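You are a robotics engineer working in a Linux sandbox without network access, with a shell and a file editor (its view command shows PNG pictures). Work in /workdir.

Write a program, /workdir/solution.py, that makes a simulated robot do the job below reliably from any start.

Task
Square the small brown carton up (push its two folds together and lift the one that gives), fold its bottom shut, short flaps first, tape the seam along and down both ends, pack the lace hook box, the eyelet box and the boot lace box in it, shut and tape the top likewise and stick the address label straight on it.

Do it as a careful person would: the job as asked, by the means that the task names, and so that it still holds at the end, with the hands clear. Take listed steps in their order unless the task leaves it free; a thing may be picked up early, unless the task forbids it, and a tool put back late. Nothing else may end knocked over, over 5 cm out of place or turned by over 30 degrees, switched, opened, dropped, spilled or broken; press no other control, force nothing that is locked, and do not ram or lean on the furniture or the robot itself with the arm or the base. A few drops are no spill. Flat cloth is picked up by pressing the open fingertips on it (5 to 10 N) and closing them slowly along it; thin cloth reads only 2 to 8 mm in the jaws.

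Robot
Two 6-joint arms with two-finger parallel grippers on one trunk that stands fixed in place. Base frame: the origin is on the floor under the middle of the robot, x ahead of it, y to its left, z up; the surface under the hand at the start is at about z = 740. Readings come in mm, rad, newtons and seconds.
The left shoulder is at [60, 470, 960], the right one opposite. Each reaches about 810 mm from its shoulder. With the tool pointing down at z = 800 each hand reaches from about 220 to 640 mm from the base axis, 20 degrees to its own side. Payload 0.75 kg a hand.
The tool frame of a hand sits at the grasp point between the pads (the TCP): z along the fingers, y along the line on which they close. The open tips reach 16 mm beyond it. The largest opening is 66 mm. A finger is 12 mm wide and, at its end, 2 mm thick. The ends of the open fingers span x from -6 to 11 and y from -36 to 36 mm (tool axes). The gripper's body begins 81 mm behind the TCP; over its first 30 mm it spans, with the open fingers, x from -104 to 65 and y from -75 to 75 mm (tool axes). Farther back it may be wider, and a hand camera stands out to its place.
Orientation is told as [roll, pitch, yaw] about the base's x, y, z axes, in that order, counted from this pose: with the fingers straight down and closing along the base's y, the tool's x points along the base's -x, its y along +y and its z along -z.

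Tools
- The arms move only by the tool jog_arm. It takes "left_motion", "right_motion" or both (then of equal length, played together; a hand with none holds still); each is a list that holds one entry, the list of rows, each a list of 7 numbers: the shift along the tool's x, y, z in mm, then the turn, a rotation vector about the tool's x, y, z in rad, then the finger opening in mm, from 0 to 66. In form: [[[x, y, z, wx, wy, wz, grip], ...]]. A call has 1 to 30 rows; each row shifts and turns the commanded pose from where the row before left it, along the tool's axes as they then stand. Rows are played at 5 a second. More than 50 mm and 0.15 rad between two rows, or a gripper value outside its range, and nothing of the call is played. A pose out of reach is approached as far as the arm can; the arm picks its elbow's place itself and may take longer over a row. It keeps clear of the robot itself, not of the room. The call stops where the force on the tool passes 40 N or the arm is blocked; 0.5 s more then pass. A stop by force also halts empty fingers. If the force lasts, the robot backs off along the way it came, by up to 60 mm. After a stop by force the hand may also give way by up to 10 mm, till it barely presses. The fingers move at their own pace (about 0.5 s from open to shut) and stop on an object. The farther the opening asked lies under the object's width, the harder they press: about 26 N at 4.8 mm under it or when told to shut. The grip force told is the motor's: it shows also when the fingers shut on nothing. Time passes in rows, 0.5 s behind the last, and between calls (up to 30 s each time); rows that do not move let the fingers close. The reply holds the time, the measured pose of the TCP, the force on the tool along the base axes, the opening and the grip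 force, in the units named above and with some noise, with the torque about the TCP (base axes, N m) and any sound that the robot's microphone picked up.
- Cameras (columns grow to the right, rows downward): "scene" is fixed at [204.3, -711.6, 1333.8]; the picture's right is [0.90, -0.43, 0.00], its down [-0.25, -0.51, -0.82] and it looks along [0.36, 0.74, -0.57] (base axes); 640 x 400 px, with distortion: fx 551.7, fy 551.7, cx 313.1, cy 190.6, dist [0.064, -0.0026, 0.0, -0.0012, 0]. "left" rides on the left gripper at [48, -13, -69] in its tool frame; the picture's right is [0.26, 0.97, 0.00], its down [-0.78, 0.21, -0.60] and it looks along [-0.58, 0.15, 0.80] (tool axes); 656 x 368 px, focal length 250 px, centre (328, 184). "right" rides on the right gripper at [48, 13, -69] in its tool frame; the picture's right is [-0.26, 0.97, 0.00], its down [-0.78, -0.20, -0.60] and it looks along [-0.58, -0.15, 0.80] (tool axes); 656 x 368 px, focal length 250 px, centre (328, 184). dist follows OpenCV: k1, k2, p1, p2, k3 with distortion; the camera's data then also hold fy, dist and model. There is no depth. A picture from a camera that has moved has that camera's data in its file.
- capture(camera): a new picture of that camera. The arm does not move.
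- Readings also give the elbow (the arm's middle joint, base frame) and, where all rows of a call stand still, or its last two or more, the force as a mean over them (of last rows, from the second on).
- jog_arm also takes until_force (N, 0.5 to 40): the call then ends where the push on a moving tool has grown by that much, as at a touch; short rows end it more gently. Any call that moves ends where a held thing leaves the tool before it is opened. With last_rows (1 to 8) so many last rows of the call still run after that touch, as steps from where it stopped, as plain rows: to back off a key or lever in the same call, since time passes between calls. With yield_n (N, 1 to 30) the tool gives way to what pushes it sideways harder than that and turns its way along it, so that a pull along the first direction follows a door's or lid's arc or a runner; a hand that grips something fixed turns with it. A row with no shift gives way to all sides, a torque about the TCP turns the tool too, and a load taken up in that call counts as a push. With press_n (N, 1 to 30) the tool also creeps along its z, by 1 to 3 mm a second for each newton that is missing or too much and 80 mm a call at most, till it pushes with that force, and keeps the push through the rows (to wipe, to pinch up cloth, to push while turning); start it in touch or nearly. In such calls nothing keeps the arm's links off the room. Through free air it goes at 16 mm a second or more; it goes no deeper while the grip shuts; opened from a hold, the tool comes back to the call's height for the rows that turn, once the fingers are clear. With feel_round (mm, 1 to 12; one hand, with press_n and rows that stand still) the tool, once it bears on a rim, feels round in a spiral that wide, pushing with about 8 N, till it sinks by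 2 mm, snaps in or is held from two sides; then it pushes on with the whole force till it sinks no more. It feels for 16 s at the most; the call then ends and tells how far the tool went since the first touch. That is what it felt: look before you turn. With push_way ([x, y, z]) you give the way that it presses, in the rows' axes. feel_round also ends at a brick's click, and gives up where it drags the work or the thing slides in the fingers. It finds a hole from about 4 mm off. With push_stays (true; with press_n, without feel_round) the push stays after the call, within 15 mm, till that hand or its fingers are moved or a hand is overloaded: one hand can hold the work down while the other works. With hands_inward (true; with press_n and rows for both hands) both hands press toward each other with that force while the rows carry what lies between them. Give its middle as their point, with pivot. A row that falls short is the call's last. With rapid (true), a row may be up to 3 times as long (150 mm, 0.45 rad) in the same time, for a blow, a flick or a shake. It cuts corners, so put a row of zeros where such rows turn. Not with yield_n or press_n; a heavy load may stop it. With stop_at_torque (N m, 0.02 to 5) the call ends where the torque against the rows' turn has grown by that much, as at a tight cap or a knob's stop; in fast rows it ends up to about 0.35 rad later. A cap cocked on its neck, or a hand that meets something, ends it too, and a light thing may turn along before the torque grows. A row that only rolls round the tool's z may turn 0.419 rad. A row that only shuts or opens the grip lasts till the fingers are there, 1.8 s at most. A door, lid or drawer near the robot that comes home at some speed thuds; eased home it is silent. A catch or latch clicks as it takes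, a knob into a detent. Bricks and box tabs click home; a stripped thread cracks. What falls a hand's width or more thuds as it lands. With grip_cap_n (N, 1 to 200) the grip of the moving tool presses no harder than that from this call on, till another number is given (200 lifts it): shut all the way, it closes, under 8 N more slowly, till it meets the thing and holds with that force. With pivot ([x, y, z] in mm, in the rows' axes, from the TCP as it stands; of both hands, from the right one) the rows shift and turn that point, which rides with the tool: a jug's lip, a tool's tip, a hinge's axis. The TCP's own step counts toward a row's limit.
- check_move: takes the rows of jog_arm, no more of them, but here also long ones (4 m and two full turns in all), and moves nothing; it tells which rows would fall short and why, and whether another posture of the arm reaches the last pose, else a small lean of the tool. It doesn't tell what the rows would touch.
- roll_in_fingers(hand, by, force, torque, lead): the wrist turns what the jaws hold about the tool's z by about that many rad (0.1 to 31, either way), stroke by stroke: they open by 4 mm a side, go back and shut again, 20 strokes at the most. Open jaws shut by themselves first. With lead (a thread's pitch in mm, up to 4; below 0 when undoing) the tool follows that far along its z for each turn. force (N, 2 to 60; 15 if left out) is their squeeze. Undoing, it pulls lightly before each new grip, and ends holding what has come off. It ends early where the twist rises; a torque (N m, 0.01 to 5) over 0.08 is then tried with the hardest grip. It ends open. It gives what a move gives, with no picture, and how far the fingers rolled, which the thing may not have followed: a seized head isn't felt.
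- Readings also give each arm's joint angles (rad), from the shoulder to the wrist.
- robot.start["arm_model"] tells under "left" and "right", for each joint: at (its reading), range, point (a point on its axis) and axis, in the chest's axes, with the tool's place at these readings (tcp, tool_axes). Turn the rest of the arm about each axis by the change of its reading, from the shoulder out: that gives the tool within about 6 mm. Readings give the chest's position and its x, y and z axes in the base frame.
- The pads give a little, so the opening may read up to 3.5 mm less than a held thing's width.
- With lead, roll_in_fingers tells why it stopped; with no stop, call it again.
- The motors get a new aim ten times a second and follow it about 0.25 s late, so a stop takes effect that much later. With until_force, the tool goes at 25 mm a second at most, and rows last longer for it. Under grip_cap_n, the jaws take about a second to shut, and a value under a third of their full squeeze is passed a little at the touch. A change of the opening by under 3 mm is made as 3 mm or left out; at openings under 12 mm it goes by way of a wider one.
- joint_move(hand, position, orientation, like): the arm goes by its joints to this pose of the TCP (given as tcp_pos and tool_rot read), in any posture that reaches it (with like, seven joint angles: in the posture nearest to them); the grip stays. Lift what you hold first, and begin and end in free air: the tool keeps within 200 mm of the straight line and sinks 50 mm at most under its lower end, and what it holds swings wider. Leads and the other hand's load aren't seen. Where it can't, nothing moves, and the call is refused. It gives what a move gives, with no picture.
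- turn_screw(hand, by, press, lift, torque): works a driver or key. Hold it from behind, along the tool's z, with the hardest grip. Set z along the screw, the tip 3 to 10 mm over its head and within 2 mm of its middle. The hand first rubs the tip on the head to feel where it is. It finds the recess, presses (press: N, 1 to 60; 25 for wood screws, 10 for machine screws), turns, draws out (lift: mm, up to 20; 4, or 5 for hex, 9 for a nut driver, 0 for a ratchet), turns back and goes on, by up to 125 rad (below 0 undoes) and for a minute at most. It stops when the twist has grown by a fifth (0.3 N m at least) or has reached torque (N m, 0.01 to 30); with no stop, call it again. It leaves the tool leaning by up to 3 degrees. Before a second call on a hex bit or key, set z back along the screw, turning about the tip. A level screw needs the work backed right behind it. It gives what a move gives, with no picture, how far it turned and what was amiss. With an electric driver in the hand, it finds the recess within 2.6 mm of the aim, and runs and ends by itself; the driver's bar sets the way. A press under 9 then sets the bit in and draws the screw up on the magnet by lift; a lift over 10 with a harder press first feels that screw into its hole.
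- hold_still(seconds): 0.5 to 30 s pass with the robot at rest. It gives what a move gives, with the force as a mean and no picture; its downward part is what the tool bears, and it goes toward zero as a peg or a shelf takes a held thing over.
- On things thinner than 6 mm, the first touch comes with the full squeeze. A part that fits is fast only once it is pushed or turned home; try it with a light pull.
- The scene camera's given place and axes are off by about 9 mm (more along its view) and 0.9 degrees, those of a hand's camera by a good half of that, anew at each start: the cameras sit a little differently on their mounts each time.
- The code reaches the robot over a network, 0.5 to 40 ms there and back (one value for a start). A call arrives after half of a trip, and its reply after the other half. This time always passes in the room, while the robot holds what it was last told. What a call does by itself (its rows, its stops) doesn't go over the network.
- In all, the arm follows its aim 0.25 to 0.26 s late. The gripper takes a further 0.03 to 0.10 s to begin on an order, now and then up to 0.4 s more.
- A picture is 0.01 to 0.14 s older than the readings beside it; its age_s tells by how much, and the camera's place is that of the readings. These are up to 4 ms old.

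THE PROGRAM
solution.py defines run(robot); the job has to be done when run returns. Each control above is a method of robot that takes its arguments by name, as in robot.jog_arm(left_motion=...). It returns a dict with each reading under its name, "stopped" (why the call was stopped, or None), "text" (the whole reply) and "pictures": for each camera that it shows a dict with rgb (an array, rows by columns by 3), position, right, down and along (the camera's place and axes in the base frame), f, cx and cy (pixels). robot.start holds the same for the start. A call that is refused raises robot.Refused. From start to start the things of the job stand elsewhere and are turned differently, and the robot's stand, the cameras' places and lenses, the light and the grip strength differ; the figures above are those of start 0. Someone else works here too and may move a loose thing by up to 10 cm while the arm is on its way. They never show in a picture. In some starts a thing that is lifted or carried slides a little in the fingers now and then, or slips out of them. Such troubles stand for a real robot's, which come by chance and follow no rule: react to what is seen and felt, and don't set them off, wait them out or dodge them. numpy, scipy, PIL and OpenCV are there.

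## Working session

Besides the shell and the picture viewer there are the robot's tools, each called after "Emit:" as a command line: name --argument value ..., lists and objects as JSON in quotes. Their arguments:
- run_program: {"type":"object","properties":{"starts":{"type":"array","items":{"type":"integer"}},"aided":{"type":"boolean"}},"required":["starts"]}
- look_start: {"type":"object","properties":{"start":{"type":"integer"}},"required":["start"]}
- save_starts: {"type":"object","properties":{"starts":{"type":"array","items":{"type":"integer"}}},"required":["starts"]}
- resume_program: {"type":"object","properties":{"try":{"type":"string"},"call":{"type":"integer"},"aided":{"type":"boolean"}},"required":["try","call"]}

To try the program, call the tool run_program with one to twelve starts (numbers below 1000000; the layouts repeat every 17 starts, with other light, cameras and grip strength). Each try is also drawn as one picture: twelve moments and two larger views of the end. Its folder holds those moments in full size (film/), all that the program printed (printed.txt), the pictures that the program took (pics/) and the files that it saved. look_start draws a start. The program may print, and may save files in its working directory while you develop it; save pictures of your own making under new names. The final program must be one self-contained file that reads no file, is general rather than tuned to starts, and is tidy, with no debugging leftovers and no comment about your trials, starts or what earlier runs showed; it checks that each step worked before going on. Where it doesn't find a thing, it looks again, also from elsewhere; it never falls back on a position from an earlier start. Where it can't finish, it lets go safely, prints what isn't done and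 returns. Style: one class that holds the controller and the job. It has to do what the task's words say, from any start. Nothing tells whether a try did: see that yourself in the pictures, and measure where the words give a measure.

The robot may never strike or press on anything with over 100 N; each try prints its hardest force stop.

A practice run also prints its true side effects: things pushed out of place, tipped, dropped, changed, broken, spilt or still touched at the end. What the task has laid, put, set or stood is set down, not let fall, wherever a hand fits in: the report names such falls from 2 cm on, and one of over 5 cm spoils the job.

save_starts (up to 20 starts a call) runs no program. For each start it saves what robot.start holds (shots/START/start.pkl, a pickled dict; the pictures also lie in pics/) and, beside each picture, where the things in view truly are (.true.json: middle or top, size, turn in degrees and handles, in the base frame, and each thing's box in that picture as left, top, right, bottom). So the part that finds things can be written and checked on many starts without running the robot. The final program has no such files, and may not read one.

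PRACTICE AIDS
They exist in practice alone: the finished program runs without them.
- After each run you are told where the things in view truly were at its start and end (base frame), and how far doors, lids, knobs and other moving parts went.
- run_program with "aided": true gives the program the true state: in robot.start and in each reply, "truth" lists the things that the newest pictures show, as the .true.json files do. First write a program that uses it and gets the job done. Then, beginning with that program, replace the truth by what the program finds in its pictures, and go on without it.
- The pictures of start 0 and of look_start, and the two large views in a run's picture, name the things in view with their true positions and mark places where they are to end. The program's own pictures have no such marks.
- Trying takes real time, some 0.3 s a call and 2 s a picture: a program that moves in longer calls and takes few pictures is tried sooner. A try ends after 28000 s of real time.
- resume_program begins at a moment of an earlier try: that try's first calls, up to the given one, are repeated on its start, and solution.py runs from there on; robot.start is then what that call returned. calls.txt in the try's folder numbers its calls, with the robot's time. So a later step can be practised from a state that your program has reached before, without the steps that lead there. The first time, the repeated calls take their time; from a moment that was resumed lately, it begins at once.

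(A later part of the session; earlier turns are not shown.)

```bash
cd /workdir; ls; ls src dev; wc -l src/*.py
```

```text
dev
pics
runs
shots
solution.py
src
start0
tmp
dev:
an1.py
an2.py
an3.py
an4.py
an5.py
an6.py
an7.py
b.sh
base0.py
base1.py
bx.py
cal.py
cal2.py
ctl.py
e1.py
e10.py
e11.py
e12.py
e13.py
e14.py
e15.py
e16.py
e17.py
e18.py
e19.py
e2.py
e20.py
e21.py
e22.py
e23.py
e24.py
e25.py
e26.py
e27.py
e28.py
e29.py
e3.py
e30.py
e31.py
e32.py
e4.py
e5.py
e6.py
e7.py
e8.py
e9.py
ed.py
end.sh
errs.py
fl.py
gun.py
harness.py
j1.py
j2.py
kin.py
kin_inc.py
known.py
last.sh
lay.py
lb.py
ls.sh
mk.sh
mock.py
off.py
og.py
pk.py
reach1.py
reach2.py
reach3.py
sheet.py
sq.py
st.py
t1.py
t2.py
t3.py
t4.py
t5.py
t6.py
t7.py
t8.py

src:
10_head.py
20_motion.py
30_vision.py
40_survey.py
50_square.py
60_shut.py
70_pack.py
  302 src/10_head.py
  299 src/20_motion.py
  211 src/30_vision.py
  131 src/40_survey.py
  208 src/50_square.py
  271 src/60_shut.py
  155 src/70_pack.py
 1577 total
```

```bash
cd /workdir; cat src/10_head.py
```

```text
"""Square up, shut, tape, fill and label the small brown carton.

Lengths are in mm and forces in N. Joint angles are in rad, all other angles in degrees. A pose is a tuple
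(position, axes) or (position, axes, force that the tool is to exert), in the base frame.
"""
from contextlib import suppress
from functools import partial
from itertools import product
from types import SimpleNamespace as Record

import cv2
import numpy as np
from scipy.ndimage import map_coordinates
from scipy.optimize import least_squares
from scipy.spatial.transform import Rotation

X, Y, Z = np.eye(3)
TABLE = 740.0

# The arms: shoulder, upper arm, forearm and hand, with six joints each.
SIDE = {'left': -1, 'right': 1}
UPPER_ARM, ELBOW_OFFSET, FOREARM, HAND = np.hypot(300, 60), np.arctan2(60, 300), 300.0, 200.0
JOINT_LOW = np.array([-3.054, -1.815, 0.035, -3.054, -1.8326, -3.054])
JOINT_HIGH = np.array([3.054, 1.2217, 3.1067, 3.054, 2.199, 3.054])
JOINT_STEP = np.array([0.08, 0.08, 0.08, 0.13, 0.13, 0.14])
STIFFNESS = np.array([280, 240, 350, 55, 120, 14.0])  # N m per rad
FRICTION = np.array([3.3, 9, 8, 4.4, 5, 3.4]) / 1000  # rad by which a moving joint trails
SAG = np.array([0, 2.8, 1.4, 8, 2.5, 0]) / 1000  # rad per N m of the arm's own weight
DOWN = np.diag([-1.0, 1, -1])
FINGERTIP = np.array([3, 0, 17.0])

# Spheres (x, y, z, radius) in tool axes that cover a finger and the rest of the hand.
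FINGER_SPHERES = np.array([[3, 2, 12, 6], [2, 4, 0, 9], [1, 6, -15, 13], [0, 6, -32, 19], [0, 6, -52, 25]], float)
HAND_SPHERES = np.array([[0, y, -85, 21] for y in (-58, -30, 0, 30, 58)] + [
    [54, 12, -82, 16], [54, -12, -82, 16], [32, 0, -98, 19], [-55, 0, -118, 25], [-92, 8, -119, 29],
    [-92, -8, -119, 29], [-10, 0, -120, 35], [-10, 0, -157, 35]], float)

# Places (middle, half size) that the arms keep out of: table, own base and mast, leaflet and wall.
ROOM = [((400, 0, TABLE - 200), (900, 1500, 200)), ((-35, 0, 650), (200, 900, 198)), ((-200, 0, 1200), (220, 200, 600)),
        ((820, -190, 900), (200, 230, 200)), ((920, 0, 1000), (200, 1500, 600))]

# Colours as (log red/green, log blue/green), counted from those of the green mat.
COLOURS = {'mat': [(0, 0)], 'card': [(0.42, -0.175)], 'white': [(0.21, 0.16)], 'red': [(1.15, 0.03)],
           'amber': [(0.54, -0.45), (0.66, -0.75)], 'yellow': [(0.44, -1.15), (0.42, -0.75)], 'green': [(-0.32, -0.36)],
           'blue': [(-0.12, 0.58)], 'cloth': [(0.85, -0.3)]}

# The carton's half length, half width and half height between its creases, its flaps and its card.
LONG, SHORT, HIGH, FLAP, CARD = 100.0, 70.0, 50.5, 70.0, 3.5
GOODS = {'lace hook box': ('blue', (80, 50, 35)), 'eyelet box': ('yellow', (70, 50, 32)),
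         'boot lace box': ('green', (115, 44, 30))}
# Where the carton is best worked on (x, y, yaw), and how far it may be placed off that.
FOLDING_SPOT, BOTTOM_SPOT, TURNED_SPOT, TOP_SPOT = (350, -185, 92), (366, -183, 34), (368, -185, 25), (362, -180, 52)
SHIFTS = sorted(product(range(-150, 151, 15), repeat=2), key=lambda shift: np.hypot(*shift))
BOARD, LABEL, FEEDER = (140, 250, 9), (114, 76, 0.4), (118, 120, 75)

# Where the goods go in the carton (see by_carton), their lean on the way in, and the grasp's dip and offset.
STOWAGE = {'lace hook box': Record(along=-32, across=17, depth=94.5, lean=10, grasp=(66, 20)),
           'eyelet box': Record(along=33, across=19, depth=94.5, lean=-10, grasp=(66, 18)),
           'boot lace box': Record(along=0, across=0, depth=60.5, lean=0, grasp=(76, 22))}
LABEL_GRASPS = list(product((40, 30, 48), (20, 28), (90, -90)))

# Ways to set the hands at the lying carton, in order of liking.
STOPS = list(product((0, 15, -15, 30, -30, 45, -45), (46, 54), (90, -90)))
ROLLS = [(90,), (-90,)]
RAISINGS = [(heading, dip, early) for heading, dip in product((0, 20, -20, 35), (12, 22)) for early in (0.3, 0.8)]

# The tape gun in its own axes: x from handle to nose, z along the axle of the roll.
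GUN_ROLL, GUN_ROLLER, GUN_GRIP = np.array([33.5, 7, 0]), np.array([141.5, -50.5, 0]), np.array([-71, -17.5, -3])
GUN_WEIGHT, GUN_DROOP = 4.9, 5.3


# ---------------------------------------------------------------------------------------------------- geometry

def unit(v):
    return np.asarray(v, float) / np.linalg.norm(v)


def level(azimuth):
    """The level direction at this angle from x."""
    return np.array([np.cos(np.radians(azimuth)), np.sin(np.radians(azimuth)), 0])


def bearing(v):
    return np.degrees(np.arctan2(v[1], v[0]))


def wrap(angle, period=360):
    return (angle + period / 2) % period - period / 2


def blend(a, b, angle):
    """The direction a, turned by the angle toward b."""
    return a * np.cos(np.radians(angle)) + b * np.sin(np.radians(angle))


def spin(axis, rad):
    """Rotations about base axis 0, 1 or 2, for one angle or an array of them."""
    i, j = (axis + 1) % 3, (axis + 2) % 3
    m = np.zeros(np.shape(rad) + (3, 3))
    m[..., axis, axis] = 1
    m[..., i, i] = m[..., j, j] = np.cos(rad)
    m[..., j, i], m[..., i, j] = np.sin(rad), -np.sin(rad)
    return m


def turn(vector):
    """The rotation with this rotation vector."""
    return Rotation.from_rotvec(np.radians(vector)).as_matrix()


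def yawed(angle):
    return spin(2, np.radians(angle))


def rotvec(axes):
    return Rotation.from_matrix(axes).as_rotvec()


def frame(z, x):
    """Tool axes with this z, and with x as near to the given direction as can be."""
    y = unit(np.cross(z, x))
    return np.c_[np.cross(y, unit(z)), y, unit(z)]


def pointing(azimuth, dip, roll=0):
    """Tool axes that point this way and this far under level; at roll 0 the hand's camera is underneath."""
    return yawed(azimuth) @ spin(1, np.radians(dip - 90)) @ DOWN @ yawed(roll)


def tip_at(point, axes, tip=FINGERTIP):
    """The pose that puts a point of the tool at a point of the room."""
    return point - axes @ tip, axes


def shifted(pose, by):
    return (pose[0] + by, *pose[1:])


def relative(place, pose):
    """A pose, told in the axes of a place."""
    return place[1].T @ (pose[0] - place[0]), place[1].T @ pose[1]


def absolute(place, pose):
    """A pose that is told in the axes of a place, told in the base frame."""
    return place[0] + place[1] @ pose[0], place[1] @ pose[1]


def between(a, b, step=25, twist=7):
    """Poses on the straight way from a to b, without a."""
    w = rotvec(b[1] @ a[1].T)
    n = int(max(np.linalg.norm(b[0] - a[0]) / step, np.degrees(np.linalg.norm(w)) / twist)) + 1
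    return divide(a, b, n)


def divide(a, b, n):
    t = np.arange(1, n + 1)[:, None] / n
    return list(zip(a[0] + (b[0] - a[0]) * t, Rotation.from_rotvec(rotvec(b[1] @ a[1].T) * t).as_matrix() @ a[1]))


# -------------------------------------------------------------------------------------------------- kinematics

def other(hand):
    return 'left' if hand == 'right' else 'right'


def shoulder(hand):
    return np.array([60, -470.0 * SIDE[hand], 960])


def chain(hand, q):
    """Where the links are at joint angles q (one set or many)."""
    s, q = SIDE[hand], np.asarray(q).T
    waist = spin(2, s * q[0])
    fore = waist @ spin(1, q[1] + q[2])
    rolled = fore @ spin(2, s * q[3])
    axes = rolled @ spin(1, q[4]) @ spin(2, s * q[5])
    elbow = shoulder(hand) + UPPER_ARM * (waist @ spin(1, q[1] + ELBOW_OFFSET))[..., 2]
    wrist = elbow + FOREARM * fore[..., 2]
    hinges = [s * waist[..., 2], waist[..., 1], waist[..., 1], s * fore[..., 2], rolled[..., 1], s * axes[..., 2]]
    return Record(tcp=wrist + HAND * axes[..., 2], axes=axes, elbow=elbow, wrist=wrist, hinges=np.array(hinges))


def forward(hand, q):
    links = chain(hand, q)
    return links.tcp, links.axes


def jacobian(hand, q, point=None):
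    """How each joint shifts a point that rides on the tool, and turns the tool."""
    links = chain(hand, q)
    pivots = np.array([shoulder(hand)] * 2 + [links.elbow] + [links.wrist] * 3)
    return np.c_[np.cross(links.hinges, (links.tcp if point is None else point) - pivots), links.hinges].T


def inverse(hand, poses, bend):
    """Joint angles along the poses, with the wrist bent to this side (1 or -1); NaN where they are too far."""
    s, axes = SIDE[hand], np.array([pose[1] for pose in poses])
    d = np.array([pose[0] for pose in poses]) - HAND * axes[..., 2] - shoulder(hand)
    cosine = ((d ** 2).sum(1) - UPPER_ARM ** 2 - FOREARM ** 2) / (2 * UPPER_ARM * FOREARM)
    elbow = np.arccos(np.where(np.abs(cosine) <= 1, cosine, np.nan))
    waist = np.arctan2(d[:, 1], d[:, 0])
    upper = (np.arctan2(np.hypot(d[:, 0], d[:, 1]), d[:, 2])
             - np.arctan2(FOREARM * np.sin(elbow), UPPER_ARM + FOREARM * np.cos(elbow)))
    m = (spin(2, waist) @ spin(1, upper + elbow)).transpose(0, 2, 1) @ axes
    first = np.unwrap(np.arctan2(bend * m[:, 1, 2], bend * m[:, 0, 2]))
    last = np.unwrap(np.arctan2(bend * m[:, 2, 1], -bend * m[:, 2, 0]))
    return np.c_[s * waist, upper - ELBOW_OFFSET, elbow + ELBOW_OFFSET, s * first,
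                 bend * np.arccos(np.clip(m[:, 2, 2], -1, 1)), s * last]


def joint_line(a, b):
    """Small joint steps from a to b."""
    return np.linspace(a, b, int(np.abs((b - a) / JOINT_STEP).max()) + 2)[1:]


def give(hand, q, sense, loads):
    """How far beyond q to aim the soft joints, for friction in this sense, weight, and loads (point, force)."""
    links = chain(hand, q)

    def torque(point, force):
        return jacobian(hand, q, point)[:3].T @ force / 1000

    weight = torque(links.wrist + links.axes @ [-15, 0, 90], 9 * Z)
    weight[:3] += torque((links.elbow + links.wrist) / 2, 9 * Z)[:3]
    weight[:2] += torque((links.elbow + shoulder(hand)) / 2, 8 * Z)[:2]
    friction = FRICTION + [0, 0.0013 * abs(weight[1]), 0, 0, 0, 0]
    load = sum(torque(links.tcp + links.axes @ point, force) for point, force in loads)
    return sense * friction + weight * SAG + load / STIFFNESS


# ------------------------------------------------------------------------- shapes: lists of convex sets of points

CORNERS = np.array(list(product((0, 1), repeat=3)), float)


def brick(low, high):
    return low + CORNERS * np.subtract(high, low)


def block(size, shift=0):
    """A box that stands on the origin, or this far along x from it."""
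    return brick((shift - size[0] / 2, -size[1] / 2, 0), (shift + size[0] / 2, size[1] / 2, size[2]))


def drum(middle, radius, low, high):
    return np.array([middle + radius * level(a) + Z * z for a in range(0, 360, 15) for z in (low, high)])


def placed(parts, origin, axes):
    return [origin + part @ axes.T for part in parts]


def dots(parts):
    """Points spread over the edges and faces of the parts."""
    points = np.vstack([(part[:, None] * t + part * (1 - t)).reshape(-1, 3) for part in parts for t in (0.25, 0.5)])
    return points[np.unique(np.round(points / 12) @ [1e6, 1e3, 1], return_index=True)[1]]


def gaps(points, boxes):
    """The distance from each point to the nearest box (middles, half sizes, axes); below 0 inside one."""
    middles, halves, axes = boxes
    beyond = np.abs(points[..., None, :, :] @ axes - middles[:, None] @ axes) - halves[:, None]
    return (np.linalg.norm(np.maximum(beyond, 0), axis=-1) + np.minimum(beyond.max(-1), 0)).min(-2)


def tube(skew, upper, lower):
    """The carton about its middle, long sides along x; flaps are listed from the -y side, anticlockwise."""
    corners = [X * LONG * a + level(skew) * SHORT * b for a, b in ((-1, -1), (1, -1), (1, 1), (-1, 1), (-1, -1))]
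    parts = []
    for i, (a, b) in enumerate(zip(corners, corners[1:])):
        along, high = unit(b - a), HIGH - CARD * (i % 2)
        out = np.cross(along, Z)
        parts.append(a - Z * high + CORNERS @ [b - a, out * CARD, Z * 2 * high])
        for up, angle in ((Z, upper[i]), (-Z, lower[i])):
            edges = [b - a - 3 * along, blend(up, -out, angle) * FLAP, blend(out, up, angle) * CARD]
            parts.append(a + 1.5 * along + up * high + CORNERS @ edges)
    return parts


def lying_carton(at):
    """at: x, y and yaw of the wall on the table, and the angle to which the carton is open."""
    middle = np.r_[at[:2], TABLE + CARD] + blend(level(at[2]), Z, at[3]) * SHORT
    return placed(tube(at[3], [0] * 4, [0] * 4), middle, yawed(at[2]) @ np.c_[X, Z, -Y])


def upturned_carton(at):
    """at: x, y, yaw, the angle of the corners, and the angles of the four flaps on top; it stands on the others."""
    return placed(tube(at[3], at[4:8], [0] * 4), np.r_[at[:2], TABLE + FLAP + HIGH], yawed(at[2]))


def upright_carton(at):
    return placed(tube(at[3], at[4:8], [90] * 4), np.r_[at[:2], TABLE + CARD + HIGH - 1], yawed(at[2]))


def resting(parts):
    """The shape of a rigid thing that stands level; at: x, y, yaw, z."""
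    return lambda at: placed(parts, np.r_[at[:2], at[3]], yawed(at[2]))


GUN_BODY = [brick((-153.5, -27.5, -16), (-26, -10, 14)), drum(GUN_ROLL, 52.5, -24, 24),
            brick((-40, -63, -29), (153, 0, 27))]
```

```bash
cd /workdir; cat src/20_motion.py
```

```text
class CartonPacker:
    """The controller of both arms, the cameras, and the job."""

    def __init__(self, robot):
        self.robot, self.reply, self.heard = robot, robot.start, ''
        self.random = np.random.default_rng(0)
        self.things, self.mat_colour = {}, {}
        self.nominal = {}
        self.mount = {camera: np.zeros(6) for camera in ('scene', *SIDE)}
        self.arm = {hand: Record(offset=np.zeros(6), grip=66.0, tip=FINGERTIP, held=None, loads=[],
                                 spheres=np.zeros((0, 4))) for hand in SIDE}
        for hand in SIDE:
            self.resync(hand)

    # ------------------------------------------------------------------------------------------------ readings

    def call(self, control, **arguments):
        self.reply = getattr(self.robot, control)(**arguments)
        self.heard += ' '.join(line for line in self.reply['text'].split('\n') if 'heard' in line)
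        return self.reply

    def read_pose(self, hand):
        axes = Rotation.from_euler('xyz', self.reply[hand + '_tool_rot']).as_matrix() @ DOWN
        return np.array(self.reply[hand + '_tcp_pos']), axes

    def read_joints(self, hand, pose=None):
        """The joint readings, sharpened by the tool's pose, which is told more finely."""
        q = np.delete(self.reply[hand + '_joint angles'], 2)
        (p, axes), (read_p, read_axes) = forward(hand, q), pose or self.read_pose(hand)
        weight = 1 / np.repeat([0.15, 0.0005], 3)
        error = np.r_[read_p - p, rotvec(read_axes @ axes.T)] * weight
        system = np.vstack([jacobian(hand, q) * weight[:, None], np.eye(6) / 0.002])
        return q + np.linalg.lstsq(system, np.r_[error, np.zeros(6)], rcond=None)[0]

    def joints(self, hand):
        return self.read_joints(hand) + self.arm[hand].offset

    def pose(self, hand):
        """Where the tool truly is."""
        return forward(hand, self.joints(hand))

    def aim(self, hand):
        """Where the tool is meant to be."""
        return forward(hand, self.arm[hand].goal)

    def miss(self, hand):
        """The way from where the fingertips are meant to be to where they are."""
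        (p, axes), (aim, aim_axes) = self.pose(hand), self.aim(hand)
        return p - aim + (axes - aim_axes) @ self.arm[hand].tip

    def width(self, hand):
        return self.reply[hand + '_width']

    # -------------------------------------------------------------------------------------------------- motion

    def resync(self, hand):
        """Go on from where the arm is, as the robot does after a stop."""
        arm = self.arm[hand]
        arm.command, arm.goal, arm.adrift = self.read_pose(hand), self.joints(hand), True
        arm.sense, arm.bias, arm.push = np.zeros(6), np.zeros(6), np.zeros(3)

    def order(self, hand, q):
        """Take q as the arm's goal, and give the joint angles to command for it."""
        arm = self.arm[hand]
        arm.sense, arm.goal = np.clip(arm.sense + (q - arm.goal) / 0.004, -1, 1), q
        return q - arm.offset + arm.bias + give(hand, q, arm.sense, [(arm.tip, arm.push)] + arm.loads)

    def anchor(self, hand, q):
        """Go to q by an absolute move, after which the commanded pose is known exactly."""
        arm = self.arm[hand]
        arm.bias = np.zeros(6)
        command = self.order(hand, q)
        arm.command, arm.adrift = forward(hand, command), False
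        try:
            self.call('joint_move', hand=hand, position=arm.command[0].tolist(), like=np.insert(command, 2, 0).tolist(),
                      orientation=Rotation.from_matrix(arm.command[1] @ DOWN).as_euler('xyz').tolist())
        except self.robot.Refused:
            self.resync(hand)

    def follow(self, paths, pushes=None):
        """Play equally long joint paths, with the force that each tool is to exert at each step."""
        rows = {hand: [] for hand in paths}
        for i in range(len(next(iter(paths.values())))):
            ends = {}
            for hand, path in paths.items():
                if pushes:
                    self.arm[hand].push = pushes[hand][i]
                ends[hand] = forward(hand, self.order(hand, path[i]))
            count = max(len(between(self.arm[hand].command, end, 48, 8.3)) for hand, end in ends.items())
            for hand, end in ends.items():
                arm = self.arm[hand]
                for p, axes in divide(arm.command, end, count):
                    back = arm.command[1].T
                    rows[hand].append(np.r_[back @ (p - arm.command[0]), rotvec(back @ axes), arm.grip].tolist())
                    arm.command = p, axes
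        for first in range(0, len(rows[hand]), 30):
            reply = self.call('jog_arm', **{hand + '_motion': [rows[hand][first:first + 30]] for hand in rows})
            if reply['stopped'] or 'out of reach' in reply['text']:
                for hand in SIDE if 'measured one' in reply['text'] else rows:
                    self.resync(hand)
                raise RuntimeError(f"the move was stopped ({reply['stopped'] or 'out of reach'})")

    def play(self, **poses):
        """Pass through equally long lists of poses."""
        paths = {}
        for hand, way in poses.items():
            now = self.arm[hand].goal
            paths[hand] = path = inverse(hand, way, np.sign(now[4]))
            if not ((path > JOINT_LOW) & (path < JOINT_HIGH) & (np.abs(np.diff([now, *path], axis=0)) < 0.9)).all():
                raise RuntimeError(f'the {hand} arm cannot reach its place')
        self.follow(paths, {hand: [pose[2] if len(pose) > 2 else np.zeros(3) for pose in way]
                            for hand, way in poses.items()})

    def move(self, step=25, rows=1, **targets):
        """Go straight to the poses, by at most this step a row, and change the push evenly on the way."""
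        count = max(rows, *(len(between(self.aim(hand), pose, step)) for hand, pose in targets.items()))
        ways = {}
        for hand, pose in targets.items():
            pushes = np.linspace(self.arm[hand].push, pose[2] if len(pose) > 2 else np.zeros(3), count + 1)[1:]
            ways[hand] = [(*at, push) for at, push in zip(divide(self.aim(hand), pose, count), pushes)]
        self.play(**ways)

    def nudge(self, hand, by, step=25):
        self.move(step, **{hand: shifted(self.aim(hand), by)})

    def settle(self, *hands, within=1.5):
        """In free air: trim the command till the joints are at their goal."""
        for _ in range(3):
            errors = {hand: self.arm[hand].goal - self.joints(hand) for hand in hands}
            off = [hand for hand in hands if np.linalg.norm(self.miss(hand)) > within or np.abs(errors[hand]).max() > 0.012]
            if not off:
                return
            for hand in off:
                arm, error = self.arm[hand], errors[hand]
                large = np.abs(error) > within / 1000
                arm.bias = np.clip(arm.bias + 0.8 * error * large, -0.05, 0.05)
                arm.sense = np.where(large, arm.sense + 0.7 * (np.sign(error) - arm.sense), arm.sense)
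            self.follow({hand: [self.arm[hand].goal] for hand in off})

    def fingers(self, hand, opening):
        """Open or shut the fingers, and give the width at which they end."""
        self.arm[hand].grip = float(opening)
        self.follow({hand: [self.arm[hand].goal] * 4})
        return self.width(hand)

    def wait(self, seconds):
        self.call('hold_still', seconds=seconds)

    # ------------------------------------------------------------------------------------------------ planning

    def spheres(self, hand, path, opening):
        """Middles and radii of spheres that cover the arm (the first ten), its hand and its load along a path."""
        links = chain(hand, path)
        finger = FINGER_SPHERES + [0, opening / 2, 0, 0]
        local = np.vstack([finger, finger * [1, -1, 1, 1], HAND_SPHERES, self.arm[hand].spheres])
        upper = [shoulder(hand) + (links.elbow - shoulder(hand)) * t for t in (0, 0.33, 0.66, 1)]
        fore = [links.elbow + (links.wrist - links.elbow) * t for t in (0.2, 0.4, 0.55, 0.7, 0.85, 1)]
        carried = links.tcp[:, None] + local[:, :3] @ links.axes.transpose(0, 2, 1)
        return np.concatenate([np.stack(upper + fore, 1), carried], 1), np.r_[62, [42] * 3, [35] * 6, local[:, 3]]

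    def obstacles(self, ignore=()):
        """Upright boxes (middles, half sizes, axes) round the room's fixtures and the parts of all known things."""
        boxes = [(middle, half, np.eye(3)) for middle, half in ROOM['table' in ignore:]]
        for name, thing in self.things.items():
            if name not in ignore:
                axes = yawed(thing.at[2])
                for part in (thing.bulk or thing.shape)(thing.at):
                    low, high = (part @ axes).min(0), (part @ axes).max(0)
                    boxes.append((axes @ (low + high) / 2, (high - low) / 2, axes))
        arms = {hand: self.spheres(hand, arm.goal[None], arm.grip) for hand, arm in self.arm.items()
                if hand not in ignore}
        return Record(boxes=[np.array(column) for column in zip(*boxes)], arms=arms)

    def room(self, hand, path, obstacles, opening=None):
        """The clearance at each step of a joint path; nearness to a joint's limit counts as want of room."""
        points, radii = self.spheres(hand, path, self.arm[hand].grip if opening is None else opening)
        rooms = [(gaps(points[:, 2:], obstacles.boxes) - radii[2:]).min(1)]

        def apart(a, a_radii, b, b_radii):
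            return (np.linalg.norm(a[:, :, None] - b[:, None], axis=3) - a_radii[:, None] - b_radii).min((1, 2))

        rooms += [apart(points, radii, *arm) for name, arm in obstacles.arms.items() if name != hand]
        rooms.append(apart(points[:, 10:], radii[10:], points[:, :7], radii[:7]))
        rooms.append(300 * np.minimum(path - JOINT_LOW, JOINT_HIGH - path).min(1) - 8)
        stretch = np.linalg.norm(points[:, 9] - shoulder(hand), axis=1)
        rooms += [stretch - 125, 2 * (602 - stretch)]
        return np.nan_to_num(np.min(rooms, 0), nan=-1000)

    def leeway(self, name, parts, fixtures=True):
        """How far these parts of a thing keep from the other things, the room's fixtures and the table's edge."""
        points, boxes = dots(parts), self.obstacles((name, *SIDE)).boxes
        room = gaps(points, [column[1 if fixtures else len(ROOM):] for column in boxes]).min()
        return min(room, points[:, 0].min() - 185) if fixtures else room

    def choose(self, hand, options, ignore=(), opening=None, enough=12):
        """Of (choice, poses) in order of liking, the first that has room all along, else the roomiest.

        Gives the choice, the joint angles for its first pose, and its least room.
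        """
        obstacles, best = self.obstacles(ignore), Record(room=-np.inf)
        for choice, poses in options:
            way = poses[:1] + [pose for a, b in zip(poses, poses[1:]) for pose in between(a, b)]
            paths = [inverse(hand, way, bend) for bend in (1, -1)]
            for path in sorted(paths, key=lambda path: np.abs(path[:, [3, 5]]).max(0).sum()):
                if np.isfinite(path).all() and (path > JOINT_LOW).all() and (path < JOINT_HIGH).all():
                    room = min(self.room(hand, path, obstacles, opening).min(), 200 * np.abs(path[:, 4]).min() - 25)
                    if room > best.room + 2:
                        best = Record(choice=choice, start=path[0], end=path[-1], room=room)
                    if best.room >= enough:
                        return best
        return best

    def prepare(self, hand, options, ignore=(), opening=None, enough=12):
        """Choose among the options and go to the first pose of the chosen one."""
        best = self.choose(hand, options, ignore, opening, enough)
        if best.room < -3:
            raise RuntimeError(f'there is no room for the {hand} hand')
        self.travel(hand, best.start, opening)
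        return best.choice

    def route(self, hand, goal, opening, first=0, margin=18):
        """A joint path to the goal that keeps clear of everything: straight, or by way of random detours."""
        start, obstacles = self.arm[hand].goal, self.obstacles()
        ends = self.room(hand, np.array([start, goal]), obstacles, opening)
        found = []
        for attempt in range(first, 900):
            if found and (attempt == 1 or attempt > 60):
                break
            vias = self.detour(hand, start, goal, attempt)
            path = np.vstack([joint_line(a, b) for a, b in zip([start] + vias, vias + [goal])])
            if (found and len(path) >= len(found[-1])) or (first and not vias):
                continue
            steps = np.arange(len(path))
            need = np.minimum(margin - attempt / 70, np.minimum(ends[0] + steps, ends[1] + steps[::-1]) - 1)
            if (self.room(hand, path, obstacles, opening) >= need).all():
                found.append(path)
        if not found:
            raise RuntimeError(f'there is no free way for the {hand} arm')
        return found[-1]

    def detour(self, hand, start, goal, attempt):
        """Via points for a route: none at first, then above its ends and off its middle, ever farther."""
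        if attempt == 0:
            return []
        scale, vias = min(1.0, 0.3 + attempt / 200), []
        for q in (start, goal):
            lift = (Z + self.random.normal(0, 0.4, 3)) * self.random.uniform(0, 220) * scale
            vias.append(inverse(hand, [shifted(forward(hand, q), lift)], np.sign(q[4]))[0])
        middle = (vias[0] + vias[1]) / 2 + scale * self.random.normal([0, -0.3, 0, 0, 0, 0], [0.3, 0.4, 0.4, 1, 1, 1])
        return [via for via in (vias[0], middle, vias[1]) if self.random.random() < 0.6 and np.isfinite(via).all()]

    def travel(self, hand, goal, opening=None):
        """Go to these joint angles round all that is in the way, and set the fingers meanwhile."""
        arm = self.arm[hand]
        for attempt in range(4):
            path = self.route(hand, goal, max(arm.grip, opening or 0), attempt)
            if arm.adrift and self.room(hand, arm.goal[None], self.obstacles())[0] > 15:
                self.anchor(hand, path[0])
            arm.grip = arm.grip if opening is None else float(opening)
            arm.bias, arm.push = np.zeros(6), np.zeros(3)
            try:
                self.sweep(hand, np.vstack([path, goal]))
            except RuntimeError as trouble:
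                if 'out of reach' not in str(trouble):
                    raise
            if np.abs(self.joints(hand) - goal).max() < 0.2 and not (attempt == 0 and arm.adrift):
                return
            self.resync(hand)
        raise RuntimeError(f'the {hand} arm did not get to its place')

    def sweep(self, hand, path):
        """Follow a joint path; where the wrist is nearly straight, rows are ambiguous, so go by the joints there."""
        straight = np.abs(np.r_[self.arm[hand].goal[4], path[:, 4]]) < 0.17
        straight = straight[1:] | straight[:-1]
        for part in np.split(np.arange(len(path)), np.flatnonzero(np.diff(straight)) + 1):
            if straight[part[0]]:
                for i in part[::-5][::-1]:
                    self.anchor(hand, path[i])
            else:
                self.follow({hand: path[part]})

    def withdraw(self, hand, distance=110):
        """Draw the hand away from what it is at, by the roomiest straight way."""
        pose, obstacles, bend = self.aim(hand), self.obstacles(), np.sign(self.arm[hand].goal[4])
        ways = [divide(pose, shifted(pose, distance * unit(up * Z - back * pose[1][:, 2])), 6)
                for up, back in ((1, 0), (1, 1), (0, 1))]
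        rooms = [np.minimum(self.room(hand, inverse(hand, way, bend), obstacles), 20).sum() for way in ways]
        self.play(**{hand: ways[np.argmax(rooms)]})

    def park(self, hand):
        """Take a hand out of the way, high up on its own side and out of the scene camera's line of sight."""
        spots = np.array([[waist, lean, elbow, 0, 1.2, 0] for waist in (0, -0.4, -0.8)
                          for lean, elbow in ((-0.45, 1.9), (-1.0, 2.4))])
        sight = np.linspace(self.nominal['scene'][0], (400, -150, 820), 20)
        off_sight = np.linalg.norm(self.spheres(hand, spots, 66)[0][:, 3:, None] - sight, axis=3).min((1, 2))
        merit = np.minimum(off_sight, 170) + 10 * np.minimum(self.room(hand, spots, self.obstacles()), 30)
        self.travel(hand, spots[merit.argmax()])
```

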